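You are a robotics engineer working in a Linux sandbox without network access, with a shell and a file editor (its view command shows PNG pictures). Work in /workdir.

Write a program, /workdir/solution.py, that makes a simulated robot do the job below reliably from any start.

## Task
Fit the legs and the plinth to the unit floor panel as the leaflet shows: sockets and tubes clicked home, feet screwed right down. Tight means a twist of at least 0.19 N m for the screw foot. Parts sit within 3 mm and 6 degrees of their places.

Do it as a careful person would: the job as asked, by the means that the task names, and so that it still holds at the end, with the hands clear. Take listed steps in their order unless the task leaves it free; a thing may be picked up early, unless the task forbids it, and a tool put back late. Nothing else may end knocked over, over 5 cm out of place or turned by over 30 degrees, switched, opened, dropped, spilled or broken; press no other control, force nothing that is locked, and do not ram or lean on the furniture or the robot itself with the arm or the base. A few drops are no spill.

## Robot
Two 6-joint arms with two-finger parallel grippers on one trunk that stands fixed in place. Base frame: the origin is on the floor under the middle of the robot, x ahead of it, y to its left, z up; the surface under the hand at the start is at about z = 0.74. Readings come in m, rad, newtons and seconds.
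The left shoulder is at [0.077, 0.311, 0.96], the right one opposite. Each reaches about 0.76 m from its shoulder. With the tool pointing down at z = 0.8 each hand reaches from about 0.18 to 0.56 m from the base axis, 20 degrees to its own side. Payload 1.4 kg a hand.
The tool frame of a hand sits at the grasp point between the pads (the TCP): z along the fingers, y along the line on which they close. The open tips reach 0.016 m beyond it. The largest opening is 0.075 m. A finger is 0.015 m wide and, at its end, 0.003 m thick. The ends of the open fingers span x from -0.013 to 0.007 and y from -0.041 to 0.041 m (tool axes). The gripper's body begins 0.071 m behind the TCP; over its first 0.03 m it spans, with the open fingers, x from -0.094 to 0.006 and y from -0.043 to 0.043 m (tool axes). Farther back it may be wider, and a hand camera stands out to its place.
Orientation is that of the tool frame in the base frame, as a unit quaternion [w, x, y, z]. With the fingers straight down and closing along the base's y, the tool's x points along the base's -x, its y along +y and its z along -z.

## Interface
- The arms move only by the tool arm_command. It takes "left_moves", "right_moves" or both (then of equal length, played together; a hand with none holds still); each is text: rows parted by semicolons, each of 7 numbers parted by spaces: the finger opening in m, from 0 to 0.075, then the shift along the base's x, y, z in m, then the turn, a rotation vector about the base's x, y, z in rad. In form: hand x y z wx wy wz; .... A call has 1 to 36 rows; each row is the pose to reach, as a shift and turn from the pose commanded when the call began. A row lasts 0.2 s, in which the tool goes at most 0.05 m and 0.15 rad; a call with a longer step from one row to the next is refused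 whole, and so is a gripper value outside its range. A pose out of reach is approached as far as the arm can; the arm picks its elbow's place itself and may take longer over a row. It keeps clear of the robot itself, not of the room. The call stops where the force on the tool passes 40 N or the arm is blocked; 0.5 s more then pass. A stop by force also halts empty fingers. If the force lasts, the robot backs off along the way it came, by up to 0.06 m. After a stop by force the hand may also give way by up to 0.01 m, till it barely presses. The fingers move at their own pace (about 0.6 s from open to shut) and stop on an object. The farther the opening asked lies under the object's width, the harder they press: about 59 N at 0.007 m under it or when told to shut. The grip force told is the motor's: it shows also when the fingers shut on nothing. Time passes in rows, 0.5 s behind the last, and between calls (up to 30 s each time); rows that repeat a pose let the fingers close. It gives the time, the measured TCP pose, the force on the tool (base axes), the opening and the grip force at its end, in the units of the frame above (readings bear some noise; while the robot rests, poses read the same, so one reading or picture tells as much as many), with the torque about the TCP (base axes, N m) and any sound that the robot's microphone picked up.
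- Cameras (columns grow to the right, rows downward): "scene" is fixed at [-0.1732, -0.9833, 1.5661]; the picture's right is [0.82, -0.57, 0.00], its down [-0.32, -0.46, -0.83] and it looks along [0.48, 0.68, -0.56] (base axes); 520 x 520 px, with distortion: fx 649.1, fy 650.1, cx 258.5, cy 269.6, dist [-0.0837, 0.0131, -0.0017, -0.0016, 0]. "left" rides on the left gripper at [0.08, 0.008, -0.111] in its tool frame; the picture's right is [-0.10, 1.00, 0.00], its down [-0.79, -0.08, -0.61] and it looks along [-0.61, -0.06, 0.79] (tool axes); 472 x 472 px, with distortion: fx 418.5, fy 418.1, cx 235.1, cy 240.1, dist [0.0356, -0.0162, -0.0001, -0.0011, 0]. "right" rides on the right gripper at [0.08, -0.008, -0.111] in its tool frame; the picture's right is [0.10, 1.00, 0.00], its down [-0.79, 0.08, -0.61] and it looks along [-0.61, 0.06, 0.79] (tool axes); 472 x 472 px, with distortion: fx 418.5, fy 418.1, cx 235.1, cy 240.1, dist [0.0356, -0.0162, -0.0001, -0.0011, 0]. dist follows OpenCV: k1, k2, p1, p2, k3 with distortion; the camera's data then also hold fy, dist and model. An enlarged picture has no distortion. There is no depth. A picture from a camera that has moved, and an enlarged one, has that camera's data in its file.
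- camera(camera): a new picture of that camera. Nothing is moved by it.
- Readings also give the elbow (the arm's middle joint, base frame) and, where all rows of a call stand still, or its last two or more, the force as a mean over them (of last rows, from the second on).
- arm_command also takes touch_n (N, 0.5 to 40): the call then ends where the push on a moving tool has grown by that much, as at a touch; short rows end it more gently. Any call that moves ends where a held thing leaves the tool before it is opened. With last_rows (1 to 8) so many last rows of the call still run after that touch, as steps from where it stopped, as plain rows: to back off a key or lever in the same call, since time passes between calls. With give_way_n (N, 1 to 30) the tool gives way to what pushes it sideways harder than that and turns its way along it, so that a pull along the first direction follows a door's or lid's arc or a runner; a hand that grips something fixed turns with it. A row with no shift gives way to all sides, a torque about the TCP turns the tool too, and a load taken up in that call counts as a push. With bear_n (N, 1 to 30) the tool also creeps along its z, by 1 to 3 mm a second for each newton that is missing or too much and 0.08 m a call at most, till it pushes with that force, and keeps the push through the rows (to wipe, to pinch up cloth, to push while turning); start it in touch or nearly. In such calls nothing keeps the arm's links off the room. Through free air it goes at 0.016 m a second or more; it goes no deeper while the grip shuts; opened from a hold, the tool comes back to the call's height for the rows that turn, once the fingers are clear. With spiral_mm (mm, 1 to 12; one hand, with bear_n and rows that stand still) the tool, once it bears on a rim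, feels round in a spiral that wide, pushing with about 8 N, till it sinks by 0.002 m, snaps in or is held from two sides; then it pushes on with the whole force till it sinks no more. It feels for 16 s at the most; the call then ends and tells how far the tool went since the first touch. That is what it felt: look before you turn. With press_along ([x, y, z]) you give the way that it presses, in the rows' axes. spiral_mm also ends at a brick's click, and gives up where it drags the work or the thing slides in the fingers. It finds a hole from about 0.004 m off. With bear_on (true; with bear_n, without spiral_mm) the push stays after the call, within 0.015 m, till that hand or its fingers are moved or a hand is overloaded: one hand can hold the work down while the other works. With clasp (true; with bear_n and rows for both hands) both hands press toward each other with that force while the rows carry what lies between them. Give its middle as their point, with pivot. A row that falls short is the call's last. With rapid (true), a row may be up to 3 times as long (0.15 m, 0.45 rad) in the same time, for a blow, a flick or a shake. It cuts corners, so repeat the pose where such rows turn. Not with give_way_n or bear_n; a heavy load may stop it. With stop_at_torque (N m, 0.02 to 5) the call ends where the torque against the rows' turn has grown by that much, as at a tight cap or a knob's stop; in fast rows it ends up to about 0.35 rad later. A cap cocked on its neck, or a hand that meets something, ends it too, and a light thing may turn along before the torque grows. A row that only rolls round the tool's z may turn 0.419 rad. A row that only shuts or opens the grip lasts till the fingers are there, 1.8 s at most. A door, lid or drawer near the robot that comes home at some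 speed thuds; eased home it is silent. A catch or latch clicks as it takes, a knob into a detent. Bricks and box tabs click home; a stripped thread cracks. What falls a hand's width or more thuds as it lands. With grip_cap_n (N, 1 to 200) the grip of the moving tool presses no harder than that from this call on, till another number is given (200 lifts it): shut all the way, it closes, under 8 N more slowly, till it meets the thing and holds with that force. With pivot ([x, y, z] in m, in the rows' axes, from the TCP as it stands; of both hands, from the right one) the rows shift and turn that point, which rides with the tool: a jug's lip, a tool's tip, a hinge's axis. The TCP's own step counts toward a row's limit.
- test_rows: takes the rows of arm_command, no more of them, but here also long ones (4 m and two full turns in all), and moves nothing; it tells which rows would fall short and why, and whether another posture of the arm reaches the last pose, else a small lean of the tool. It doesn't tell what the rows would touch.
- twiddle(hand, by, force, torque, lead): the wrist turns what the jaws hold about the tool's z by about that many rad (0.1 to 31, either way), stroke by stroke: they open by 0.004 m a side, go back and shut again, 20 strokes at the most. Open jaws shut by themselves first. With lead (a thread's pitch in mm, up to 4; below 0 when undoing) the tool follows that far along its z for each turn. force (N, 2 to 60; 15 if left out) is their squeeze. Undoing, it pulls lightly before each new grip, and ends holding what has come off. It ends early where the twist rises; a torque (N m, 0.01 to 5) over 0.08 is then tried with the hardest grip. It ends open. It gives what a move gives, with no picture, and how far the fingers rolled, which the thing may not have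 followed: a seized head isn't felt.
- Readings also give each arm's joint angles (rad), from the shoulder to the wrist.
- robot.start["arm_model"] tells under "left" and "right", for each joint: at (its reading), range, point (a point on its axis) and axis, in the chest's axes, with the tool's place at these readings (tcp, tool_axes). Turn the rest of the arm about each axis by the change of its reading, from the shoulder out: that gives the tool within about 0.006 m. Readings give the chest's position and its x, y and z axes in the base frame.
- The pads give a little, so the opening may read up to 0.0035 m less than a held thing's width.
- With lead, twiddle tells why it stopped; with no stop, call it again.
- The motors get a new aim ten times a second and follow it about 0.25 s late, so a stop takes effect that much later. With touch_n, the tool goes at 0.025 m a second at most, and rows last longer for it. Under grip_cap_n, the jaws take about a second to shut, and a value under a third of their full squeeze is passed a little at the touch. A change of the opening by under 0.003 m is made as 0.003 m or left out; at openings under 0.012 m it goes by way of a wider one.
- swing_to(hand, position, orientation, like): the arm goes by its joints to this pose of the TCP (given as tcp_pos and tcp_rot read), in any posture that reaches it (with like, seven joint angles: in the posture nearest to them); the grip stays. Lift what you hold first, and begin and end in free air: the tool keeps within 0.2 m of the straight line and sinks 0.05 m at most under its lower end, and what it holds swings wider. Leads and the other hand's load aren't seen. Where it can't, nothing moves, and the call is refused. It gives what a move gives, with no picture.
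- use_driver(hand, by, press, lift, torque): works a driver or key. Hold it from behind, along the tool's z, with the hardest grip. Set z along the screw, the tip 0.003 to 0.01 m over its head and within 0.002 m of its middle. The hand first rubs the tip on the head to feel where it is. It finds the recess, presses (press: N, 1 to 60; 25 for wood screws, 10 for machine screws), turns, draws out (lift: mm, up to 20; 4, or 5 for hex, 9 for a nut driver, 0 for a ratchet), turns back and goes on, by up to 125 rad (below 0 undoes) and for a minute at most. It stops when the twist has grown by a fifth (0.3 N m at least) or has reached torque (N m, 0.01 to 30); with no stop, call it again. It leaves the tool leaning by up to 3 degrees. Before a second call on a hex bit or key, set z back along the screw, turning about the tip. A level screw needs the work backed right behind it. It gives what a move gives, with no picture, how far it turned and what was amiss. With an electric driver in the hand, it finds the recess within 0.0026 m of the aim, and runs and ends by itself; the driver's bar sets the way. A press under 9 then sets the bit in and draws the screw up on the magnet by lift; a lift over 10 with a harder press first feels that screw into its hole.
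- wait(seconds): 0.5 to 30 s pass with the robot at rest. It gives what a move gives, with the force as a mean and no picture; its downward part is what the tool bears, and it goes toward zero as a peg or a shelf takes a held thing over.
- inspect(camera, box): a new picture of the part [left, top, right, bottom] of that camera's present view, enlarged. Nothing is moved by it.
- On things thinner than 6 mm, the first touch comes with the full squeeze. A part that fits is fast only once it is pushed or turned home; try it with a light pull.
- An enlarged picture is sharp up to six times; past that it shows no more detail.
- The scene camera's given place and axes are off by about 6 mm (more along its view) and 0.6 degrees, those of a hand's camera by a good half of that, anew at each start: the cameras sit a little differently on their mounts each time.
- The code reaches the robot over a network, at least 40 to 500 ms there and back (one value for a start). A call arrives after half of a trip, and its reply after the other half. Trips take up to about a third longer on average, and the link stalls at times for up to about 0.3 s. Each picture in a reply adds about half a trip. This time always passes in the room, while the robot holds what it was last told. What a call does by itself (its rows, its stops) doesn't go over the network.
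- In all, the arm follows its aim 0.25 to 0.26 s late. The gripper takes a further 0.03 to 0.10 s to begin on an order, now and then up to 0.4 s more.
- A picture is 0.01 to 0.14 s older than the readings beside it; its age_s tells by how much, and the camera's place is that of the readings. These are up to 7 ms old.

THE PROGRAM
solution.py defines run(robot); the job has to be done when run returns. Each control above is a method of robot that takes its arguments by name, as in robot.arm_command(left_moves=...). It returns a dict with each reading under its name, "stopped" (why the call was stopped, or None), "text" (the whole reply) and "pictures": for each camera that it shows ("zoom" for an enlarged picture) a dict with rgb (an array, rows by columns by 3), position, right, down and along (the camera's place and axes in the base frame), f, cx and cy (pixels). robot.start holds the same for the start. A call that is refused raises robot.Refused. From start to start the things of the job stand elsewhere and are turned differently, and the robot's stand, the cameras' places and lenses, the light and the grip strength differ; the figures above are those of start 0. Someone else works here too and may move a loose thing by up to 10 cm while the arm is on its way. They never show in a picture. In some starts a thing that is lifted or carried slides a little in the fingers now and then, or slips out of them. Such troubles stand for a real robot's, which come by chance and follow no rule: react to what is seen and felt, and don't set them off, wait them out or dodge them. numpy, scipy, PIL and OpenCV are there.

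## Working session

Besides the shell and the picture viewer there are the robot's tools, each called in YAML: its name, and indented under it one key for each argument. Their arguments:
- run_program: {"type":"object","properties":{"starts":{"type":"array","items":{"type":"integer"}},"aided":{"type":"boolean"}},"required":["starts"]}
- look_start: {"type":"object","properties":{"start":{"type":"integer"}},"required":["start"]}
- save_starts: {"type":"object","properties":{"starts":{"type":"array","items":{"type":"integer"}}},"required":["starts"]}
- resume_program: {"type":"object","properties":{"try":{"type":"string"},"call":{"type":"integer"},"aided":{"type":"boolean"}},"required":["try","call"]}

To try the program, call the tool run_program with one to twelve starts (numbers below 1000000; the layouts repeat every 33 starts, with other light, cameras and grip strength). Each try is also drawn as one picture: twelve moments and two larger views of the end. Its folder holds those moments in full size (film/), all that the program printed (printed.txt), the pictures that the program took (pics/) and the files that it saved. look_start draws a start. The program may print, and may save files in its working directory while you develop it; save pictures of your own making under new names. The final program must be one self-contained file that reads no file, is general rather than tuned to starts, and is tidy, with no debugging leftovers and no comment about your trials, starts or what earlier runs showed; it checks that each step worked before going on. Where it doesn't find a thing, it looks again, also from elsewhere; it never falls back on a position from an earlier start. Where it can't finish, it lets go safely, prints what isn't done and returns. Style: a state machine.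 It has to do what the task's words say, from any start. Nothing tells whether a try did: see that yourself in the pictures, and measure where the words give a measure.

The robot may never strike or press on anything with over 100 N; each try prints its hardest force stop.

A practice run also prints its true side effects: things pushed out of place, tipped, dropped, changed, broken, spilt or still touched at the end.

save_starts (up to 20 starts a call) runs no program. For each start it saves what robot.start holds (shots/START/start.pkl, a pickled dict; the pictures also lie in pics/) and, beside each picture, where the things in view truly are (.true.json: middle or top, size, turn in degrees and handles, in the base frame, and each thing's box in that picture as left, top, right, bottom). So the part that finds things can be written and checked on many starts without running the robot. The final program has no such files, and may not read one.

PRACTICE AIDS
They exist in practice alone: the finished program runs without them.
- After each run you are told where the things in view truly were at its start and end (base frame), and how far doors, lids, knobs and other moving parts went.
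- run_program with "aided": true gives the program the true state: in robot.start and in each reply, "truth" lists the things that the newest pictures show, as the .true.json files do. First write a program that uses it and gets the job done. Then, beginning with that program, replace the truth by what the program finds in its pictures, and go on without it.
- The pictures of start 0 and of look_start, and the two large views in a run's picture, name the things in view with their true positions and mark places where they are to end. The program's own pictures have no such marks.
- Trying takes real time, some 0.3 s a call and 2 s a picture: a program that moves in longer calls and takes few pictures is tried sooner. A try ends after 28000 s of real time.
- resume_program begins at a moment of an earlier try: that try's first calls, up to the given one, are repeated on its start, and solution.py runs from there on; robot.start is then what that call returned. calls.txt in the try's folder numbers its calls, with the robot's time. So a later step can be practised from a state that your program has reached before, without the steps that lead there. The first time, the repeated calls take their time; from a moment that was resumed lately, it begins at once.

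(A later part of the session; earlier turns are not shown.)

run_program:
  starts: [37,56,45,52,62,59,60,48,36,41,65,58]
  aided: true

```text
start 37: the program ran to its end; ended at 538 s after 275 calls; force stops 0; side effects: leg tube2 on the floor; leg panel is still touched; picture: runs/039_start37/film.png
truly, at the start (base frame, m): unit floor panel middle [0.505, 0.037, 0.749], turned -90.0 degrees; plinth clip middle [0.34, 0.175, 0.748], turned 177.0 degrees; plinth clip middle [0.388, -0.404, 0.748], turned -138.0 degrees; short navy plinth middle [0.664, 0.025, 0.805], turned -90.0 degrees; leg socket middle [0.65, 0.392, 0.758], turned -177.0 degrees; leg tube middle [0.398, 0.244, 0.79], turned -79.0 degrees; screw foot middle [0.779, 0.306, 0.76], turned 58.0 degrees; leg socket middle [0.481, -0.171, 0.768], turned -90.0 degrees; leg tube middle [0.402, -0.206, 0.756], turned 102.0 degrees; screw foot middle [0.688, -0.198, 0.76], turned -15.0 degrees; leg socket middle [0.484, 0.263, 0.768], turned -87.0 degrees; leg tube middle [0.353, 0.339, 0.79], turned -94.0 degrees; screw foot middle [0.414, 0.454, 0.76], turned -121.0 degrees; leg socket middle [0.481, -0.259, 0.768], turned -90.0 degrees; leg tube middle [0.344, -0.317, 0.756], turned -142.0 degrees; screw foot middle [0.502, -0.359, 0.76], turned 116.0 degrees
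truly, at the end (base frame, m): unit floor panel middle [0.334, 0.36, 0.819], turned -34.0 degrees; plinth clip middle [0.34, 0.175, 0.748], turned 177.0 degrees; plinth clip middle [0.388, -0.404, 0.748], turned -138.0 degrees; short navy plinth middle [0.664, 0.025, 0.805], turned -90.0 degrees; leg socket middle [0.65, 0.392, 0.758], turned -177.0 degrees; leg tube middle [0.392, 0.34, 0.756], turned 4.0 degrees; screw foot middle [0.779, 0.306, 0.76], turned 58.0 degrees; leg socket middle [0.481, -0.171, 0.768], turned -90.0 degrees; leg tube middle [0.402, -0.206, 0.756], turned 102.0 degrees; screw foot middle [0.688, -0.198, 0.76], turned -15.0 degrees; leg socket middle [0.278, 0.458, 0.848], turned -33.0 degrees; leg socket middle [0.481, -0.259, 0.768], turned -90.0 degrees; leg tube middle [0.344, -0.317, 0.756], turned -142.0 degrees; screw foot middle [0.502, -0.359, 0.76], turned 116.0 degrees; plinth holder middle [0.678, 0.025, 0.754], turned -90.0 degrees; leg parts holder middle [0.519, 0.342, 0.751], turned -83.0 degrees
insert: the socket did not go home
insert: the socket did not go home
recover: the panel is not in sight
recover: the panel is not in sight
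recover: the panel is not in sight
recover: the panel is not in sight
recover: the panel is not in sight
finish: a part slipped out of the left hand
not done: socket 1, socket 2, socket 3, socket 4, tube 1, tube 2, tube 3, tube 4, clip 1, clip 2, foot 1, foot 2, foot 3, foot 4, plinth 1

start 56: the program ran to its end; ended at 2207 s after 1120 calls; force stops 0; side effects: none; picture: runs/039_start56/film.png
truly, at the start (base frame, m): unit floor panel middle [0.468, -0.149, 0.749], turned -87.0 degrees; plinth clip middle [0.458, 0.324, 0.748], turned -90.0 degrees; short navy plinth middle [0.65, -0.144, 0.805], turned -88.0 degrees; leg socket middle [0.495, 0.181, 0.768], turned -87.0 degrees; leg tube middle [0.369, 0.049, 0.756], turned -4.0 degrees; screw foot middle [0.702, 0.076, 0.76], turned -90.0 degrees; leg socket middle [0.481, -0.371, 0.768], turned -90.0 degrees; leg tube middle [0.324, -0.377, 0.756], turned -128.0 degrees; screw foot middle [0.632, -0.369, 0.76], turned -84.0 degrees; leg socket middle [0.499, 0.093, 0.768], turned -87.0 degrees; leg tube middle [0.389, 0.155, 0.756], turned -152.0 degrees; screw foot middle [0.56, 0.319, 0.76], turned 144.0 degrees; leg socket middle [0.547, -0.562, 0.758], turned 49.0 degrees; leg tube middle [0.387, -0.452, 0.756], turned -88.0 degrees; screw foot middle [0.731, -0.305, 0.76], turned 79.0 degrees; leg parts holder middle [0.525, -0.415, 0.751], turned -90.0 degrees
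truly, at the end (base frame, m): unit floor panel middle [0.468, -0.148, 0.749], turned -87.0 degrees; plinth clip middle [0.532, -0.25, 0.79], turned -90.0 degrees; plinth clip middle [0.522, -0.041, 0.79], turned -88.0 degrees; short navy plinth middle [0.65, -0.144, 0.805], turned -88.0 degrees; leg socket middle [0.388, -0.046, 0.764], turned -117.0 degrees; leg tube middle [0.388, -0.046, 0.813], turned 23.0 degrees; screw foot middle [0.388, -0.046, 0.867], turned -68.0 degrees; leg socket middle [0.51, -0.041, 0.764], turned -52.0 degrees; leg tube middle [0.519, -0.251, 0.813], turned -173.0 degrees; screw foot middle [0.51, -0.041, 0.867], turned -42.0 degrees; leg socket middle [0.398, -0.256, 0.764], turned -120.0 degrees; leg tube middle [0.51, -0.041, 0.813], turned 142.0 degrees; screw foot middle [0.519, -0.251, 0.867], turned 72.0 degrees; leg socket middle [0.519, -0.251, 0.764], turned 81.0 degrees; leg tube middle [0.398, -0.256, 0.813], turned -174.0 degrees; screw foot middle [0.754, -0.232, 0.76], turned -4.0 degrees
take: no free way for the left arm
take: the foot was missed
choose: no foot is in sight
choose: no foot is in sight
choose: no foot is in sight
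choose: no foot is in sight
take: the foot was missed
take: the foot was missed
not done: foot 4, plinth 1

start 45: the program ran to its end; ended at 1436 s after 778 calls; force stops 0; side effects: leg tube3 on the floor; picture: runs/039_start45/film.png
truly, at the start (base frame, m): unit floor panel middle [0.463, -0.045, 0.749], turned -6.0 degrees; plinth clip middle [0.351, 0.398, 0.748], turned 27.0 degrees; plinth clip middle [0.496, -0.476, 0.748], turned 151.0 degrees; short navy plinth middle [0.672, -0.074, 0.805], turned -89.0 degrees; leg tube middle [0.366, 0.152, 0.756], turned 124.0 degrees; screw foot middle [0.442, 0.369, 0.76], turned 0.0 degrees; leg socket middle [0.481, -0.271, 0.768], turned -90.0 degrees; leg tube middle [0.388, -0.239, 0.756], turned -125.0 degrees; screw foot middle [0.569, -0.271, 0.766], turned -90.0 degrees; leg socket middle [0.494, 0.168, 0.768], turned -90.0 degrees; leg tube middle [0.383, 0.228, 0.756], turned 134.0 degrees; screw foot middle [0.738, 0.128, 0.76], turned 101.0 degrees; leg socket middle [0.378, -0.428, 0.758], turned -111.0 degrees; leg tube middle [0.386, -0.332, 0.79], turned -79.0 degrees; screw foot middle [0.681, -0.316, 0.76], turned 20.0 degrees; leg parts holder middle [0.525, -0.315, 0.751], turned -90.0 degrees
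truly, at the end (base frame, m): unit floor panel middle [0.463, -0.045, 0.749], turned -6.0 degrees; plinth clip middle [0.497, -0.478, 0.748], turned 149.0 degrees; short navy plinth middle [0.672, -0.074, 0.805], turned -89.0 degrees; leg socket middle [0.351, -0.109, 0.764], turned -137.0 degrees; leg tube middle [0.351, -0.109, 0.813], turned -52.0 degrees; screw foot middle [0.442, 0.369, 0.76], turned 0.0 degrees; leg socket middle [0.572, -0.009, 0.764], turned -68.0 degrees; leg tube middle [0.363, 0.012, 0.813], turned -176.0 degrees; screw foot middle [0.549, -0.293, 0.766], turned -72.0 degrees; leg socket middle [0.56, -0.131, 0.764], turned -125.0 degrees; leg tube middle [0.572, -0.009, 0.813], turned 151.0 degrees; screw foot middle [0.738, 0.128, 0.76], turned 101.0 degrees; leg socket middle [0.363, 0.012, 0.764], turned -49.0 degrees; leg tube middle [0.485, -0.547, 0.016], turned 119.0 degrees; screw foot middle [0.681, -0.316, 0.76], turned 20.0 degrees; leg parts holder middle [0.525, -0.35, 0.751], turned -68.0 degrees
insert: the socket did not go home
take: the tube is not where it was
choose: no tube is in sight
take: the tube is not where it was
choose: no tube is in sight
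choose: no tube is in sight
choose: no tube is in sight
choose: no tube is in sight
choose: no tube is in sight
not done: tube 4, clip 1, clip 2, foot 1, foot 2, foot 3, foot 4, plinth 1

start 52: the program ran to its end; ended at 2540 s after 1175 calls; force stops 0; side effects: none; picture: runs/039_start52/film.png
truly, at the start (base frame, m): unit floor panel middle [0.545, -0.05, 0.749], turned -90.0 degrees; plinth clip middle [0.558, 0.403, 0.748], turned 74.0 degrees; plinth clip middle [0.415, -0.537, 0.748], turned -121.0 degrees; short navy plinth middle [0.711, -0.035, 0.805], turned -85.0 degrees; leg socket middle [0.54, 0.312, 0.759], turned -170.0 degrees; screw foot middle [0.748, 0.226, 0.76], turned 138.0 degrees; leg socket middle [0.54, -0.254, 0.768], turned -91.0 degrees; leg tube middle [0.386, -0.212, 0.756], turned 93.0 degrees; screw foot middle [0.792, -0.301, 0.76], turned -13.0 degrees; leg socket middle [0.531, 0.171, 0.768], turned -90.0 degrees; leg tube middle [0.397, 0.243, 0.756], turned 71.0 degrees; screw foot middle [0.38, -0.034, 0.76], turned -74.0 degrees; leg socket middle [0.54, -0.504, 0.758], turned 61.0 degrees; leg tube middle [0.411, -0.371, 0.756], turned 69.0 degrees; screw foot middle [0.454, -0.255, 0.76], turned 80.0 degrees; leg parts holder middle [0.583, -0.298, 0.751], turned -91.0 degrees
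truly, at the end (base frame, m): unit floor panel middle [0.545, -0.051, 0.749], turned -95.0 degrees; plinth clip middle [0.595, -0.161, 0.791], turned -97.0 degrees; plinth clip middle [0.614, 0.048, 0.79], turned -95.0 degrees; short navy plinth middle [0.64, -0.06, 0.818], turned -96.0 degrees; leg socket middle [0.601, 0.049, 0.764], turned 96.0 degrees; leg tube middle [0.601, 0.049, 0.813], turned 159.0 degrees; screw foot middle [0.479, 0.06, 0.867], turned 48.0 degrees; leg socket middle [0.583, -0.16, 0.764], turned -86.0 degrees; leg tube middle [0.462, -0.15, 0.813], turned -74.0 degrees; screw foot middle [0.462, -0.15, 0.867], turned -117.0 degrees; leg socket middle [0.479, 0.06, 0.764], turned -106.0 degrees; leg tube middle [0.479, 0.06, 0.813], turned 144.0 degrees; screw foot middle [0.601, 0.049, 0.867], turned -19.0 degrees; leg socket middle [0.462, -0.15, 0.764], turned 96.0 degrees; leg tube middle [0.583, -0.16, 0.813], turned -170.0 degrees; screw foot middle [0.583, -0.16, 0.867], turned 86.0 degrees
take: no free way for the left arm
take: the foot is not where it was
take: the foot is not where it was
take: the foot was missed
take: the foot is not where it was
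legs and plinth are fitted

start 62: the program ran to its end; ended at 2267 s after 1057 calls; force stops 0; side effects: none; picture: runs/039_start62/film.png
truly, at the start (base frame, m): unit floor panel middle [0.49, -0.05, 0.749], turned -97.0 degrees; plinth clip middle [0.496, 0.391, 0.748], turned 140.0 degrees; plinth clip middle [0.396, -0.443, 0.748], turned 73.0 degrees; short navy plinth middle [0.681, -0.009, 0.805], turned -96.0 degrees; leg socket middle [0.481, 0.259, 0.768], turned -90.0 degrees; leg tube middle [0.337, 0.204, 0.756], turned 87.0 degrees; screw foot middle [0.745, 0.297, 0.76], turned 88.0 degrees; leg socket middle [0.481, -0.271, 0.768], turned -90.0 degrees; leg tube middle [0.346, -0.284, 0.756], turned 85.0 degrees; screw foot middle [0.568, -0.437, 0.76], turned -110.0 degrees; leg socket middle [0.481, 0.171, 0.768], turned -90.0 degrees; leg tube middle [0.388, 0.183, 0.79], turned -92.0 degrees; screw foot middle [0.381, 0.329, 0.76], turned -4.0 degrees; leg socket middle [0.481, -0.359, 0.768], turned -90.0 degrees; leg tube middle [0.414, -0.279, 0.756], turned -89.0 degrees; screw foot middle [0.753, -0.215, 0.76], turned 155.0 degrees
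truly, at the end (base frame, m): unit floor panel middle [0.481, -0.051, 0.749], turned -107.0 degrees; plinth clip middle [0.507, -0.169, 0.79], turned -109.0 degrees; plinth clip middle [0.569, 0.032, 0.791], turned -110.0 degrees; short navy plinth middle [0.571, -0.08, 0.818], turned -107.0 degrees; leg socket middle [0.557, 0.036, 0.764], turned -127.0 degrees; leg tube middle [0.496, -0.165, 0.813], turned 123.0 degrees; screw foot middle [0.441, 0.072, 0.867], turned 67.0 degrees; leg socket middle [0.379, -0.129, 0.764], turned -77.0 degrees; leg tube middle [0.441, 0.072, 0.813], turned -152.0 degrees; screw foot middle [0.496, -0.165, 0.867], turned -56.0 degrees; leg socket middle [0.441, 0.072, 0.764], turned -113.0 degrees; leg tube middle [0.557, 0.036, 0.813], turned -110.0 degrees; screw foot middle [0.557, 0.036, 0.867], turned -42.0 degrees; leg socket middle [0.496, -0.165, 0.764], turned -72.0 degrees; leg tube middle [0.379, -0.129, 0.813], turned 163.0 degrees; screw foot middle [0.379, -0.129, 0.867], turned -134.0 degrees
insert: the tube did not go home
survey: no free way for the left arm
take: the foot was missed
legs and plinth are fitted

start 59: the program ran to its end; ended at 2455 s after 1250 calls; force stops 0; side effects: none; picture: runs/039_start59/film.png
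truly, at the start (base frame, m): unit floor panel middle [0.434, 0.057, 0.749], turned -90.0 degrees; plinth clip middle [0.324, -0.435, 0.748], turned -43.0 degrees; short navy plinth middle [0.63, 0.159, 0.805], turned -107.0 degrees; leg socket middle [0.392, 0.357, 0.768], turned -89.0 degrees; leg tube middle [0.277, 0.25, 0.756], turned 175.0 degrees; screw foot middle [0.565, 0.37, 0.76], turned 95.0 degrees; leg socket middle [0.367, -0.204, 0.759], turned 168.0 degrees; leg tube middle [0.302, -0.149, 0.756], turned 50.0 degrees; screw foot middle [0.635, -0.26, 0.76], turned 151.0 degrees; leg socket middle [0.393, 0.269, 0.768], turned -89.0 degrees; leg tube middle [0.311, 0.327, 0.756], turned 74.0 degrees; screw foot middle [0.507, 0.5, 0.76], turned 160.0 degrees; leg socket middle [0.454, -0.4, 0.758], turned 58.0 degrees; leg tube middle [0.319, -0.287, 0.756], turned 175.0 degrees; screw foot middle [0.622, -0.136, 0.76], turned 66.0 degrees; leg parts holder middle [0.436, 0.313, 0.751], turned -89.0 degrees
truly, at the end (base frame, m): unit floor panel middle [0.424, 0.051, 0.749], turned -96.0 degrees; plinth clip middle [0.492, 0.157, 0.79], turned -52.0 degrees; plinth clip middle [0.472, -0.06, 0.79], turned -97.0 degrees; short navy plinth middle [0.526, 0.038, 0.818], turned -100.0 degrees; leg socket middle [0.482, 0.15, 0.764], turned -127.0 degrees; leg tube middle [0.361, 0.163, 0.813], turned 149.0 degrees; screw foot middle [0.361, 0.163, 0.867], turned 57.0 degrees; screw foot middle [0.46, -0.058, 0.867], turned 174.0 degrees; leg socket middle [0.361, 0.163, 0.764], turned -111.0 degrees; leg tube middle [0.46, -0.058, 0.813], turned 99.0 degrees; leg socket middle [0.46, -0.058, 0.764], turned 105.0 degrees; leg parts holder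 middle [0.436, 0.314, 0.751], turned -90.0 degrees; leg parts holder middle [0.475, -0.215, 0.751], turned -90.0 degrees
insert: no free way for the left arm
check_plinth: the plinth's pins are not in the eyes
choose: no plinth is in sight
choose: no plinth is in sight
choose: no plinth is in sight
choose: no plinth is in sight
choose: no plinth is in sight
choose: no plinth is in sight
not done: plinth 1

start 60: the program ran to its end; ended at 720 s after 378 calls; force stops 0; side effects: leg tube0 is still touched; picture: runs/039_start60/film.png
truly, at the start (base frame, m): unit floor panel middle [0.455, 0.058, 0.749], turned -2.0 degrees; plinth clip middle [0.37, 0.442, 0.748], turned -126.0 degrees; plinth clip middle [0.376, -0.392, 0.748], turned -59.0 degrees; short navy plinth middle [0.66, 0.064, 0.805], turned -90.0 degrees; leg socket middle [0.483, 0.447, 0.758], turned 95.0 degrees; leg tube middle [0.361, 0.263, 0.756], turned 1.0 degrees; screw foot middle [0.726, 0.294, 0.76], turned 51.0 degrees; leg socket middle [0.51, -0.147, 0.768], turned -99.0 degrees; leg tube middle [0.354, -0.161, 0.756], turned 79.0 degrees; screw foot middle [0.609, -0.356, 0.76], turned 89.0 degrees; leg socket middle [0.474, 0.244, 0.768], turned -85.0 degrees; leg tube middle [0.377, 0.346, 0.79], turned -57.0 degrees; screw foot middle [0.696, 0.431, 0.76], turned -175.0 degrees; leg socket middle [0.496, -0.234, 0.768], turned -99.0 degrees; leg tube middle [0.402, -0.245, 0.756], turned 98.0 degrees; screw foot middle [0.516, -0.384, 0.76], turned -178.0 degrees
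truly, at the end (base frame, m): unit floor panel middle [0.455, 0.058, 0.749], turned -2.0 degrees; plinth clip middle [0.37, 0.442, 0.748], turned -126.0 degrees; plinth clip middle [0.376, -0.392, 0.748], turned -59.0 degrees; short navy plinth middle [0.66, 0.064, 0.805], turned -90.0 degrees; leg socket middle [0.562, 0.101, 0.764], turned 58.0 degrees; leg tube middle [0.256, 0.397, 1.022], turned -155.0 degrees; screw foot middle [0.726, 0.294, 0.76], turned 51.0 degrees; leg socket middle [0.557, -0.021, 0.764], turned -91.0 degrees; leg tube middle [0.347, -0.012, 0.813], turned -53.0 degrees; screw foot middle [0.609, -0.356, 0.76], turned 89.0 degrees; leg socket middle [0.352, 0.109, 0.764], turned -105.0 degrees; leg tube middle [0.352, 0.109, 0.813], turned -100.0 degrees; screw foot middle [0.696, 0.431, 0.76], turned -175.0 degrees; leg socket middle [0.347, -0.012, 0.764], turned -66.0 degrees; leg tube middle [0.562, 0.101, 0.813], turned -133.0 degrees; screw foot middle [0.516, -0.384, 0.76], turned -178.0 degrees
set_down: no place for the tube
recover: no place for the tube
recover: no place for the tube
recover: no place for the tube
recover: no place for the tube
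recover: no place for the tube
recover: no place for the tube
finish: no place for the tube
not done: tube 4, clip 1, clip 2, foot 1, foot 2, foot 3, foot 4, plinth 1

start 48: the program ran to its end; ended at 2320 s after 1057 calls; force stops 0; side effects: none; picture: runs/039_start48/film.png
truly, at the start (base frame, m): unit floor panel middle [0.495, -0.1, 0.749], turned -90.0 degrees; plinth clip middle [0.39, 0.401, 0.748], turned 53.0 degrees; plinth clip middle [0.47, -0.524, 0.748], turned 94.0 degrees; short navy plinth middle [0.758, -0.09, 0.8], turned -86.0 degrees; leg tube middle [0.352, 0.111, 0.756], turned 38.0 degrees; screw foot middle [0.605, 0.321, 0.76], turned -165.0 degrees; leg socket middle [0.48, -0.321, 0.768], turned -90.0 degrees; leg tube middle [0.323, -0.166, 0.756], turned 83.0 degrees; screw foot middle [0.386, -0.442, 0.76], turned -84.0 degrees; leg socket middle [0.427, 0.11, 0.759], turned 4.0 degrees; leg tube middle [0.41, 0.251, 0.756], turned 71.0 degrees; screw foot middle [0.675, 0.151, 0.76], turned 148.0 degrees; leg socket middle [0.48, -0.409, 0.768], turned -90.0 degrees; leg tube middle [0.34, -0.333, 0.756], turned 120.0 degrees; screw foot middle [0.681, -0.418, 0.76], turned 61.0 degrees; leg parts holder middle [0.524, -0.365, 0.751], turned -90.0 degrees
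truly, at the end (base frame, m): unit floor panel middle [0.495, -0.099, 0.749], turned -90.0 degrees; plinth clip middle [0.554, 0.007, 0.79], turned -87.0 degrees; plinth clip middle [0.556, -0.203, 0.79], turned -89.0 degrees; short navy plinth middle [0.59, -0.098, 0.818], turned -89.0 degrees; leg socket middle [0.542, 0.006, 0.764], turned 59.0 degrees; leg tube middle [0.421, -0.205, 0.813], turned 118.0 degrees; screw foot middle [0.542, 0.006, 0.867], turned 165.0 degrees; leg socket middle [0.543, -0.204, 0.764], turned -80.0 degrees; leg tube middle [0.543, -0.204, 0.813], turned -168.0 degrees; screw foot middle [0.543, -0.204, 0.867], turned -57.0 degrees; leg socket middle [0.421, -0.205, 0.764], turned 20.0 degrees; leg tube middle [0.42, 0.005, 0.813], turned 150.0 degrees; screw foot middle [0.421, -0.205, 0.867], turned 152.0 degrees; leg socket middle [0.42, 0.005, 0.764], turned -40.0 degrees; leg tube middle [0.542, 0.006, 0.813], turned -152.0 degrees; screw foot middle [0.42, 0.005, 0.867], turned 107.0 degrees
take: the clip is not where it was
legs and plinth are fitted

start 36: the program ran to its end; ended at 2763 s after 1198 calls; force stops 0; side effects: none; picture: runs/039_start36/film.png
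truly, at the start (base frame, m): unit floor panel middle [0.424, -0.099, 0.749], turned -93.0 degrees; plinth clip middle [0.325, 0.371, 0.748], turned -79.0 degrees; plinth clip middle [0.357, -0.484, 0.748], turned 1.0 degrees; short navy plinth middle [0.652, -0.041, 0.805], turned -69.0 degrees; leg socket middle [0.431, 0.209, 0.768], turned -90.0 degrees; leg tube middle [0.319, 0.116, 0.756], turned 125.0 degrees; screw foot middle [0.55, 0.286, 0.76], turned -179.0 degrees; leg socket middle [0.431, -0.321, 0.768], turned -90.0 degrees; leg tube middle [0.308, -0.317, 0.756], turned 141.0 degrees; screw foot middle [0.615, -0.498, 0.76], turned 36.0 degrees; leg socket middle [0.431, 0.121, 0.768], turned -90.0 degrees; leg tube middle [0.318, 0.227, 0.756], turned 140.0 degrees; screw foot middle [0.413, 0.325, 0.76], turned 82.0 degrees; leg tube middle [0.324, -0.371, 0.756], turned 147.0 degrees; screw foot middle [0.673, -0.356, 0.76], turned -62.0 degrees; leg parts holder middle [0.475, 0.165, 0.751], turned -90.0 degrees
truly, at the end (base frame, m): unit floor panel middle [0.419, -0.096, 0.749], turned -96.0 degrees; plinth clip middle [0.489, 0.005, 0.79], turned -82.0 degrees; plinth clip middle [0.467, -0.208, 0.79], turned -104.0 degrees; short navy plinth middle [0.515, -0.097, 0.818], turned -95.0 degrees; leg socket middle [0.477, 0.004, 0.764], turned -115.0 degrees; leg tube middle [0.455, -0.205, 0.813], turned -82.0 degrees; screw foot middle [0.356, 0.017, 0.867], turned 106.0 degrees; leg socket middle [0.455, -0.205, 0.764], turned -80.0 degrees; leg tube middle [0.334, -0.192, 0.813], turned -171.0 degrees; screw foot middle [0.455, -0.205, 0.867], turned 71.0 degrees; leg socket middle [0.356, 0.017, 0.764], turned -117.0 degrees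; leg tube middle [0.477, 0.004, 0.813], turned 4.0 degrees; screw foot middle [0.477, 0.004, 0.867], turned 33.0 degrees; leg socket middle [0.334, -0.192, 0.764], turned 122.0 degrees; leg tube middle [0.356, 0.017, 0.813], turned -152.0 degrees; screw foot middle [0.334, -0.192, 0.867], turned -8.0 degrees
check_plinth: the plinth's pins are not in the eyes
choose: no plinth is in sight
choose: no plinth is in sight
choose: no plinth is in sight
choose: no plinth is in sight
choose: no plinth is in sight
choose: no plinth is in sight
not done: plinth 1

start 41: the program ran to its end; ended at 2251 s after 1071 calls; force stops 0; side effects: none; picture: runs/039_start41/film.png
truly, at the start (base frame, m): unit floor panel middle [0.505, -0.099, 0.749], turned -89.0 degrees; plinth clip middle [0.694, 0.245, 0.748], turned -26.0 degrees; plinth clip middle [0.379, -0.534, 0.748], turned 26.0 degrees; short navy plinth middle [0.663, -0.1, 0.805], turned -90.0 degrees; leg socket middle [0.493, 0.216, 0.768], turned -89.0 degrees; leg tube middle [0.335, 0.124, 0.756], turned -33.0 degrees; screw foot middle [0.737, 0.105, 0.76], turned -58.0 degrees; leg socket middle [0.5, -0.321, 0.768], turned -94.0 degrees; leg tube middle [0.344, -0.186, 0.756], turned -98.0 degrees; screw foot middle [0.504, -0.548, 0.76], turned 28.0 degrees; leg socket middle [0.495, 0.128, 0.768], turned -89.0 degrees; leg tube middle [0.38, 0.225, 0.756], turned 139.0 degrees; leg socket middle [0.483, -0.473, 0.759], turned 95.0 degrees; leg tube middle [0.393, -0.446, 0.756], turned 1.0 degrees; screw foot middle [0.35, -0.368, 0.76], turned -3.0 degrees; leg parts holder middle [0.538, 0.174, 0.751], turned -89.0 degrees
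truly, at the end (base frame, m): unit floor panel middle [0.506, -0.099, 0.749], turned -89.0 degrees; plinth clip middle [0.564, 0.006, 0.79], turned -89.0 degrees; plinth clip middle [0.568, -0.203, 0.79], turned -90.0 degrees; short navy plinth middle [0.663, -0.1, 0.805], turned -90.0 degrees; leg socket middle [0.429, 0.004, 0.764], turned -117.0 degrees; leg tube middle [0.429, 0.004, 0.813], turned 42.0 degrees; screw foot middle [0.785, 0.099, 0.76], turned 144.0 degrees; leg socket middle [0.555, -0.203, 0.764], turned -83.0 degrees; leg tube middle [0.551, 0.007, 0.813], turned -149.0 degrees; screw foot middle [0.429, 0.004, 0.867], turned 105.0 degrees; leg socket middle [0.433, -0.206, 0.764], turned -124.0 degrees; leg tube middle [0.433, -0.206, 0.813], turned 134.0 degrees; screw foot middle [0.551, 0.007, 0.867], turned -101.0 degrees; leg socket middle [0.551, 0.007, 0.764], turned -144.0 degrees; leg tube middle [0.555, -0.203, 0.813], turned -74.0 degrees; screw foot middle [0.555, -0.203, 0.867], turned 25.0 degrees
take: no free way for the left arm
take: the foot was missed
choose: no foot can be brought to its seat
choose: no foot can be brought to its seat
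choose: no foot can be brought to its seat
choose: no foot can be brought to its seat
choose: no foot can be brought to its seat
choose: no foot can be brought to its seat
not done: foot 4, plinth 1

start 65: the program ran to its end; ended at 2289 s after 1086 calls; force stops 0; side effects: none; picture: runs/039_start65/film.png
truly, at the start (base frame, m): unit floor panel middle [0.475, 0.053, 0.749], turned -86.0 degrees; plinth clip middle [0.359, 0.439, 0.748], turned 156.0 degrees; plinth clip middle [0.397, -0.326, 0.748], turned -108.0 degrees; short navy plinth middle [0.696, -0.012, 0.805], turned -98.0 degrees; leg socket middle [0.481, 0.359, 0.768], turned -90.0 degrees; leg tube middle [0.378, 0.283, 0.756], turned -180.0 degrees; screw foot middle [0.44, 0.46, 0.76], turned -96.0 degrees; leg socket middle [0.51, -0.164, 0.768], turned -93.0 degrees; leg tube middle [0.342, -0.172, 0.756], turned 154.0 degrees; screw foot middle [0.653, -0.199, 0.76], turned 135.0 degrees; leg socket middle [0.481, 0.271, 0.768], turned -90.0 degrees; leg tube middle [0.318, 0.312, 0.756], turned -48.0 degrees; screw foot middle [0.75, 0.258, 0.76], turned -26.0 degrees; leg socket middle [0.563, -0.38, 0.758], turned -152.0 degrees; leg tube middle [0.423, -0.239, 0.79], turned -79.0 degrees; screw foot middle [0.433, -0.462, 0.76], turned -155.0 degrees
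truly, at the end (base frame, m): unit floor panel middle [0.477, 0.054, 0.749], turned -87.0 degrees; plinth clip middle [0.531, 0.162, 0.79], turned -84.0 degrees; plinth clip middle [0.542, -0.047, 0.79], turned -84.0 degrees; short navy plinth middle [0.572, 0.06, 0.818], turned -87.0 degrees; leg socket middle [0.396, 0.154, 0.764], turned -127.0 degrees; leg tube middle [0.396, 0.154, 0.813], turned -148.0 degrees; screw foot middle [0.518, 0.161, 0.867], turned -142.0 degrees; leg socket middle [0.53, -0.049, 0.764], turned -87.0 degrees; leg tube middle [0.53, -0.049, 0.813], turned -140.0 degrees; screw foot middle [0.396, 0.154, 0.867], turned -78.0 degrees; leg socket middle [0.518, 0.161, 0.764], turned -105.0 degrees; leg tube middle [0.408, -0.055, 0.813], turned 124.0 degrees; screw foot middle [0.408, -0.055, 0.867], turned -54.0 degrees; leg socket middle [0.408, -0.055, 0.764], turned -107.0 degrees; leg tube middle [0.518, 0.161, 0.813], turned -29.0 degrees; screw foot middle [0.53, -0.049, 0.867], turned -105.0 degrees
take: the tube is not where it was
take: something is in the left hand's way
legs and plinth are fitted

start 58: the program ran to its end; ended at 2380 s after 1196 calls; force stops 0; side effects: none; picture: runs/039_start58/film.png
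truly, at the start (base frame, m): unit floor panel middle [0.445, -0.1, 0.749], turned -90.0 degrees; plinth clip middle [0.326, 0.371, 0.748], turned -165.0 degrees; plinth clip middle [0.423, -0.518, 0.748], turned 79.0 degrees; short navy plinth middle [0.634, -0.15, 0.805], turned -73.0 degrees; leg socket middle [0.438, 0.322, 0.758], turned 125.0 degrees; leg tube middle [0.271, 0.138, 0.756], turned -164.0 degrees; screw foot middle [0.586, 0.259, 0.76], turned -73.0 degrees; leg socket middle [0.431, -0.321, 0.768], turned -90.0 degrees; leg tube middle [0.28, -0.28, 0.756], turned 28.0 degrees; screw foot middle [0.356, -0.297, 0.76], turned 86.0 degrees; leg socket middle [0.352, 0.105, 0.758], turned -41.0 degrees; leg tube middle [0.299, 0.218, 0.756], turned -128.0 degrees; screw foot middle [0.659, 0.116, 0.76], turned -142.0 degrees; leg socket middle [0.431, -0.409, 0.768], turned -90.0 degrees; leg tube middle [0.335, -0.391, 0.756], turned -54.0 degrees; screw foot middle [0.679, -0.454, 0.76], turned -116.0 degrees
truly, at the end (base frame, m): unit floor panel middle [0.44, -0.101, 0.749], turned -92.0 degrees; plinth clip middle [0.495, -0.203, 0.79], turned -70.0 degrees; plinth clip middle [0.496, 0.014, 0.79], turned -24.0 degrees; short navy plinth middle [0.593, -0.127, 0.782], turned -86.0 degrees; leg socket middle [0.361, -0.203, 0.764], turned 56.0 degrees; leg tube middle [0.483, -0.208, 0.813], turned 122.0 degrees; screw foot middle [0.483, -0.208, 0.867], turned -99.0 degrees; leg socket middle [0.491, 0.002, 0.764], turned -59.0 degrees; leg tube middle [0.361, -0.203, 0.813], turned -54.0 degrees; screw foot middle [0.491, 0.002, 0.867], turned 118.0 degrees; leg socket middle [0.369, 0.007, 0.764], turned -59.0 degrees; leg tube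 middle [0.491, 0.002, 0.813], turned 131.0 degrees; screw foot middle [0.369, 0.007, 0.867], turned -166.0 degrees; leg socket middle [0.483, -0.208, 0.764], turned -64.0 degrees; leg tube middle [0.369, 0.007, 0.813], turned 144.0 degrees; screw foot middle [0.361, -0.203, 0.867], turned -55.0 degrees
hang_plinth: the plinth has shifted in the fingers
hang_plinth: the plinth has shifted in the fingers
hang_plinth: a part slipped out of the right hand
take_plinth: the plinth is not where it was
choose: no plinth is in sight
choose: no plinth is in sight
choose: no plinth is in sight
not done: plinth 1
```

```bash
cd /workdir; cut -c1-200 runs/039_start37/trace.txt | head -75
```

```text
[75 130s] calibrated [0.509 0.034 0.758] -91 28 [1.6 3. ]
[116 214s]   former []
[116 214s]   ends [0.4  0.24 0.79] 14.7000
[116 214s]   ends [ 0.4  -0.21  0.76] -5.8000
[116 214s]   ends [0.36 0.34 0.79] 8.2000
[116 214s]   ends [ 0.35 -0.32  0.76] 1.3000
[116 214s] survey 56 0 missing [('plinth', 0), ('socket', 0), ('foot', 0), ('socket', 0), ('foot', 0), ('socket', 0), ('tube', 0), ('foot', 1), ('tube', 90), ('socket', 0), ('tube', 0), ('tube', 90), 
[116 214s] MOVE socket 0 left [0.49 0.26 0.77] 0 tilt 15 final 0.6000
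[118 232s]   relocate socket [ 1. -1. -2.  2.  9.  0.] 88 0.9600
[120 235s]   reach [-0.7  0.1  0.5  1.5  5.4 -1.8]
[121 237s]   shut 0.0398 [ 0.   0.2  0.3  2.2  1.8 -5.8] [1.2 0.9 3.5]
[124 240s]   in hand [ 1.2 -0.3 -0.5  8.1 12.  -0.6] 81 0.9800
[124 240s]   fitting tilt 16
[127 249s]   in hand [-0.1  0.   0.1  1.4  1.9 -0.3] 55 0.6700
[129 249s]   panel [-2.4  1.5  0.1  0.  -0.2  2.2] 53 0.9500
[129 249s]   sight side seat 92 0.8800 held 93 0.6800 [-0.  -1.8 -0.4] meas [-2.2 -5.5 -1. ] upd [-2.1 -4.8 -1.3] sd [0.7 2.5 1.4]
[129 249s]   sight own  seat 41 0.9500 held 55 0.6500 [-0.1  0.6  0. ] meas [-1.   5.  -0.9] upd [ 0.5  4.4 -2.3] sd [0.6 0.6 0.6]
[130 252s]   hover [0.3 0.5] [ 0.8  0.9 -0.7  0.7 -0.8 -0.9]
[131 254s]   peck aim [0. 0.] at [-0.4 -0.3] sunk 7.8000 [-0.6  0.5  2.7]
[133 256s]   ! arm_command None | left hand out of reach, approached as far as the arm can: row 1 (row 1: the arm would meet the other arm; short by 0.003 m and 0.0 rad)
[133 256s]   press 10 sunk 10.9000 lean 0.2000 [ 3.8 -1.1 11.2]
[134 257s]   ! arm_command None | left hand out of reach, approached as far as the arm can: row 1 (row 1: the arm would meet the other arm; short by 0.035 m and 0.087 rad)
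[134 257s]   press 16 sunk 10.9000 lean 0.2000 [ 1.3 -0.3 11.1]
[135 258s]   ! arm_command None | left hand out of reach, approached as far as the arm can: row 1 (row 1: the arm would meet the other arm; short by 0.031 m and 0.07 rad)
[135 258s]   press 21 sunk 10.9000 lean 0.2000 [ 1.3  0.1 11.3]
[136 259s]   ! arm_command None | left hand out of reach, approached as far as the arm can: row 1 (row 1: the arm would meet the other arm; short by 0.039 m and 0.087 rad)
[136 259s]   press 25 sunk 10.9000 lean 0.2000 [ 1.1  0.  11.2]
[137 260s]   ! arm_command None | left hand out of reach, approached as far as the arm can: row 1 (row 1: the arm would meet the other arm; short by 0.046 m and 0.105 rad)
[137 260s]   press 29 sunk 10.9000 lean 0.2000 [1.5 0.1 9.8]
[138 261s]   ! arm_command None | left hand out of reach, approached as far as the arm can: row 1 (row 1: the arm would meet the other arm; short by 0.038 m and 0.087 rad)
[138 261s]   press 33 sunk 10.9000 lean 0.2000 [ 1.9  0.  10.2]
[139 262s]   press 0 sunk 10.9000 lean 0.5000 [ 7.8 -3.2  9. ]
[140 264s] SETBACK insert the socket did not go home
[146 277s]   find_panel 2 [-2.2 -1.4  0.   0.   0.   6.1] [np.float64(0.97), np.float64(0.93)]
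[146 277s]   fitting tilt 14
[150 292s]   in hand [  1.8   0.    0.3  -0.3 -33.3  -0. ] 58 0.7100
[152 292s]   panel [-1.3  2.3  0.4  0.  -0.9  7. ] 57 0.9700
[152 292s]   sight side seat 97 0.9100 held 75 0.6100 [ 0.2 -4.3 -0. ] meas [-1.2 -2.8 -1.5] upd [-1.1 -3.3 -1.2] sd [0.6 2.6 1.4]
[152 292s]   sight own  seat 35 0.9500 held 58 0.7100 [-0.3  0.  -0.1] meas [-3.7  5.5  0.4] upd [-0.8  4.7 -2.5] sd [0.6 0.7 0.6]
[153 295s]   hover [-0.5 -1.3] [ 1.3  0.9 -0.9  1.  -1.1  0.8]
[154 297s]   peck aim [0. 0.] at [ 1.7 -1.5] sunk -1.3000 [10.  -3.1  2.1]
[155 299s]   slide aim [-3.5  2.2] at [ 2.9 -1.4] sunk -0.7000 [11.2 -4.   2.8]
[156 301s]   slide aim [-8.3  4.2] at [ 1.6 -0.1] sunk -0.2000 [12.4 -4.6  1.3]
[159 304s]   in hand [ 1.9 -0.2 -0.1 -8.8 -4.6 -1.3] 70 0.8500
[161 304s]   panel [-1.4  2.4  0.2  0.  -0.8  6.7] 49 0.9400
[161 304s]   sight side seat 86 0.8800 held 77 0.6200 [-0.4 -0.4  0. ] meas [ 0.8 -4.8  1.8] upd [ 0.3 -0.5 -0.3] sd [0.5 0.8 0.5]
[161 304s]   sight own  seat 32 1.0000 held 69 0.8500 [-0.   0.  -0.1] meas [-1.7  1.7  1.5] upd [-0.1  0.8 -0.4] sd [0.5 0.6 0.5]
[162 306s]   hover [-2.4  0.1] [-0.9  1.2 -3.8  1.8  0.9 -1.1]
[163 308s]   peck aim [-0.5  0.5] at [-4.3  2.5] sunk -2.0000 [10.7 -3.2  2.4]
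[164 310s]   ! arm_command None | heard: snap
[164 310s]   slide aim [ 4.7 -2.3] at [-1.2  0.5] sunk 11.2000 [-3.   1.1  2.7]
[166 313s]   press 10 sunk 12.0000 lean 0.8000 [-2.2 -2.   7.9]
[167 314s]   press 16 sunk 12.3000 lean 0.9000 [-5.5  0.5 19.5]
[168 316s]   press 21 sunk 11.8000 lean 0.7000 [ 5.  -4.3 20.2]
[169 317s]   press 25 sunk 17.6000 lean 1.5000 [-2.6 -0.1 29. ]
[170 318s]   press 29 sunk 12.9000 lean 0.8000 [ 3.5 -4.2 27.1]
[171 320s]   press 33 sunk 18.6000 lean 2.1000 [-6.5  0.8 36.5]
[172 322s]   press 0 sunk 11.8000 lean 0.9000 [ 5.2 -4.2 -0.3]
[173 324s] SETBACK insert the socket did not go home
[178 335s]   find_panel 2 [17.8 -0.   0.   0.   0.  11.2] [np.float64(0.09), np.float64(0.06)]
[182 342s]   find_panel 4 [27.6  0.   0.   0.   0.   7.3] [np.float64(0.1), np.float64(0.06)]
[185 349s]   ! arm_command stopped in row 6 (left hand): the held thing left the tool; the commanded pose is now the measured one | stopped in row 6 (left hand): the held thing left the tool; the comm
[186 352s]   ! arm_command None | heard: thud, thud
[195 369s]   find_panel 10 [ -13.7 -319.3    0.     0.     0.    -3.6] [np.float64(0.09), np.float64(0.37)]
[195 369s] SETBACK recover the panel is not in sight
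[199 376s]   find_panel 2 [23.7 -0.   0.   0.   0.   0.7] [np.float64(0.11), np.float64(0.03)]
[203 386s]   find_panel 4 [32.3 -0.   0.   0.   0.   6. ] [np.float64(0.11), np.float64(0.09)]
[213 404s]   find_panel 9 [ -27.7  300.6    0.     0.     0.  -718.8] [np.float64(0.09), np.float64(0.09)]
[213 404s] SETBACK recover the panel is not in sight
[217 412s]   find_panel 2 [ -7.2 328.4   0.    0.    0.  109.9] [np.float64(0.1), np.float64(0.1)]
[221 420s]   find_panel 4 [-56.4 297.8   0.    0.    0.  758.1] [np.float64(0.09), np.float64(0.1)]
[235 449s]   find_panel 11 [ 23.5  -0.3   0.    0.    0.  -10.4] [np.float64(0.1), np.float64(0.07)]
[235 449s] SETBACK recover the panel is not in sight
[239 459s]   find_panel 2 [  33.9 -315.     0.     0.     0.  -231.9] [np.float64(0.08), np.float64(0.1)]
[243 466s]   find_panel 4 [ 18.   -0.4   0.    0.    0.  -16.6] [np.float64(0.1), np.float64(0.1)]
```

```bash
cd /workdir && for s in 45 62; do grep -B22 -A3 "did not go home" runs/039_start$s/trace.txt | cut -c1-170 | grep -vE "sight|panel \[|in hand"; echo; done; grep -c "would meet" runs/039_*/trace.txt; grep -h "out of reach" runs/039_*/trace.txt | sed 's/.*(row [0-9]*: //' | sed 's/;.*//' | sort | uniq -c
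```

```text
[171 287s]   slide aim [-4.3 -2.4] at [-0.3 -0.6] sunk 2.0000 [12.   7.1 -1.3]
[172 289s]   slide aim [-2.6 -1.7] at [7.5 4.1] sunk -5.3000 [-8.6 -4.4  0.4]
[178 295s]   hover [-9.4 -4.2] [ 0.   1.1 -1.3  1.1 -1.  -1. ]
[181 296s]   peck aim [ 0.1 -1.2] at [-12.3  -7.6] sunk 4.8000 [0.7 0.6 9.6]
[183 300s]   press 10 sunk 7.2000 lean 0.9000 [-1.6 -1.7 17.7]
[184 301s]   press 16 sunk 10.9000 lean 1.6000 [-1.8 -0.9 25. ]
[185 302s]   press 21 sunk 17.0000 lean 2.2000 [-3.   0.3 28.8]
[186 303s]   ! arm_command None | right hand out of reach, approached as far as the arm can: row 1 (row 1: the arm can't take that pose from this posture; short by 0.028 
[186 303s]   press 25 sunk 16.0000 lean 1.7000 [-3.2 -0.6 28.6]
[187 304s]   ! arm_command None | right hand out of reach, approached as far as the arm can: row 1 (row 1: the arm can't take that pose from this posture; short by 0.019 
[187 304s]   press 29 sunk 17.5000 lean 1.8000 [-3.2 -0.8 32.2]
[188 305s]   ! arm_command None | right hand out of reach, approached as far as the arm can: row 1 (row 1: the arm can't take that pose from this posture; short by 0.033 
[188 305s]   press 33 sunk 17.2000 lean 1.7000 [-1.9 -0.2 35.9]
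[189 306s]   press 0 sunk 17.0000 lean 1.0000 [ 2.8  1.8 29.7]
[190 308s] SETBACK insert the socket did not go home
[191 313s]   ! arm_command None | right hand out of reach, approached as far as the arm can: row 20 (row 20: the arm would meet the robot's body; short by 0.007 m and 0.0
[196 323s]   find_panel 2 [ 0.9 -1.1  0.   0.   0.   5.1] [np.float64(0.98), np.float64(0.92)]

[262 499s]   shut 0.0310 [ 0.8 -0.9 -0.8 -7.  -4.  -2.2] [-0.6  0.6  3.5]
[265 502s]   fitting tilt 10
[271 515s]   hover [-3.  -1.3] [ 0.6  1.   0.7 -0.8  1.1  0.9]
[272 516s]   peck aim [0. 0.] at [-5.  -1.8] sunk 0.3000 [7.6 1.5 9.6]
[273 518s]   slide aim [6.4 2.3] at [-0.1  1.3] sunk 14.2000 [-13.4  -3.9  -1.1]
[275 521s]   press 10 sunk 16.5000 lean 0.2000 [-0.6 -0.2 13. ]
[276 522s]   ! arm_command None | right hand out of reach, approached as far as the arm can: row 1 (row 1: the arm would meet the other arm; short by 0.036 m and 0.087 ra
[276 522s]   press 16 sunk 19.6000 lean 0.2000 [-0.7 -0.9 13.8]
[277 523s]   ! arm_command None | right hand out of reach, approached as far as the arm can: row 1 (row 1: the arm would meet the other arm; short by 0.041 m and 0.087 ra
[277 523s]   press 21 sunk 19.6000 lean 0.2000 [-1.3 -1.  13.1]
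[278 524s]   ! arm_command None | right hand out of reach, approached as far as the arm can: row 1 (row 1: the arm would meet the other arm; short by 0.032 m and 0.07 rad
[278 524s]   press 25 sunk 19.6000 lean 0.2000 [ 0.4 -0.7 12. ]
[279 525s]   ! arm_command None | right hand out of reach, approached as far as the arm can: row 1 (row 1: the arm would meet the other arm; short by 0.039 m and 0.087 ra
[279 525s]   press 29 sunk 19.6000 lean 0.2000 [-0.8 -1.  12.1]
[280 526s]   ! arm_command None | right hand out of reach, approached as far as the arm can: row 1 (row 1: the arm would meet the other arm; short by 0.043 m and 0.105 ra
[280 526s]   press 33 sunk 20.1000 lean 0.3000 [-0.2  0.1 13.1]
[281 527s]   press 0 sunk 19.9000 lean 0.5000 [-3.1 -0.2 10.7]
[282 529s] SETBACK insert the tube did not go home
[288 544s]   find_panel 2 [ -5.    1.2   0.    0.    0.  -37.9] [np.float64(0.95), np.float64(0.91)]
[288 544s]   fitting tilt 10

runs/039_start36/trace.txt:0
runs/039_start37/trace.txt:6
runs/039_start41/trace.txt:0
runs/039_start45/trace.txt:1
runs/039_start48/trace.txt:0
runs/039_start52/trace.txt:0
runs/039_start56/trace.txt:0
runs/039_start58/trace.txt:0
runs/039_start59/trace.txt:0
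runs/039_start60/trace.txt:0
runs/039_start62/trace.txt:5
runs/039_start65/trace.txt:19
     11 the arm can't take that pose from this posture
     30 the arm would meet the other arm
      1 the arm would meet the robot's body
```

```bash
cd /workdir && grep -nE "MOVE|SETBACK|DRAG|survey|thud|  !" runs/039_start45/trace.txt | grep -v "snap" | cut -c1-170 | head -50
```

```text
7:[116 187s] survey 56 0 missing [('plinth', 0), ('socket', 0), ('socket', 0), ('socket', 1), ('socket', 0), ('foot', 0), ('tube', 0), ('foot', 0), ('tube', 90), ('tube',
8:[116 187s] MOVE socket 0 right [ 0.38 -0.44  0.76] 1 tilt 1 final 0.1000
25:[142 243s] MOVE socket 1 right [ 0.48 -0.28  0.77] 0 tilt 25 final 1.6000
60:[186 303s]   ! arm_command None | right hand out of reach, approached as far as the arm can: row 1 (row 1: the arm can't take that pose from this posture; short by 0.0
62:[187 304s]   ! arm_command None | right hand out of reach, approached as far as the arm can: row 1 (row 1: the arm can't take that pose from this posture; short by 0.0
64:[188 305s]   ! arm_command None | right hand out of reach, approached as far as the arm can: row 1 (row 1: the arm can't take that pose from this posture; short by 0.0
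67:[190 308s] SETBACK insert the socket did not go home
68:[191 313s]   ! arm_command None | right hand out of reach, approached as far as the arm can: row 20 (row 20: the arm would meet the robot's body; short by 0.007 m and 
71:[201 334s]   ! arm_command None | heard: thud, thud
73:[204 338s] MOVE socket 1 right [ 0.33 -0.44  0.76] 30 tilt 6 final 1.5000
91:[230 378s] MOVE socket 2 left [0.5  0.25 0.77] 0 tilt 10 final 0.5000
110:[256 422s] MOVE socket 3 left [0.5  0.16 0.77] 0 tilt 20 ('rest', array([ 0.47, -0.06,  0.77]), 0) 0.4000
117:[274 452s] MOVE socket 3 right [ 0.47 -0.06  0.78] 0 tilt 15 final 0.6000
135:[301 496s] MOVE tube 0 right [ 0.39 -0.34  0.79] 0 tilt 0 final 0.2000
137:[304 507s] SETBACK take the tube is not where it was
141:[340 572s] survey 14 1 missing [('tube', 90)]
142:[340 572s] MOVE tube 0 right [ 0.39 -0.25  0.76] 90 tilt 30 ('rest', array([0.33, 0.3 , 0.74]), 0) 1.9000
150:[359 614s] MOVE tube 0 left [0.33 0.31 0.79] 0 tilt 0 final 0.2000
168:[383 656s] MOVE tube 1 left [0.39 0.22 0.76] 90 tilt 20 ('rest', array([ 0.35, -0.3 ,  0.74]), 0) 2.0000
176:[401 690s] MOVE tube 1 right [ 0.35 -0.3   0.79] 0 tilt 30 final 1.9000
195:[431 740s] MOVE tube 2 right [0.38 0.14 0.76] 90 tilt 40 ('rest', array([ 0.35, -0.3 ,  0.74]), 0) 2.2000
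203:[453 785s] MOVE tube 2 right [ 0.35 -0.3   0.79] 0 tilt 0 final 0.1000
223:[478 826s] SETBACK choose no tube is in sight
228:[535 942s] survey 20 0 missing [('plinth', 0), ('foot', 0), ('foot', 0), ('foot', 0), ('clip', 0), ('clip', 0), ('foot', 1), ('tube', 0)]
229:[535 942s] MOVE tube 3 right [ 0.62 -0.73  0.79] 0 tilt 60 ('rest', array([ 0.47, -0.06,  0.76]), 0) 2.4000
231:[538 956s] SETBACK take the tube is not where it was
234:[574 1018s] survey 15 1 missing []
235:[574 1018s] SETBACK choose no tube is in sight
239:[625 1122s] survey 20 1 missing [('plinth', 0), ('foot', 0), ('foot', 0), ('foot', 0), ('clip', 0), ('clip', 0), ('foot', 1)]
240:[625 1122s] SETBACK choose no tube is in sight
243:[675 1220s] survey 20 1 missing [('plinth', 0), ('foot', 0), ('foot', 0), ('foot', 0), ('clip', 0), ('clip', 0), ('foot', 1)]
244:[675 1220s] SETBACK choose no tube is in sight
248:[729 1333s] survey 20 2 missing [('plinth', 0), ('foot', 0), ('foot', 0), ('clip', 0), ('clip', 0), ('foot', 1)]
249:[729 1333s] SETBACK choose no tube is in sight
252:[777 1426s] survey 20 2 missing [('plinth', 0), ('foot', 0), ('foot', 0), ('clip', 0), ('clip', 0), ('foot', 1)]
253:[777 1426s] SETBACK choose no tube is in sight
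```

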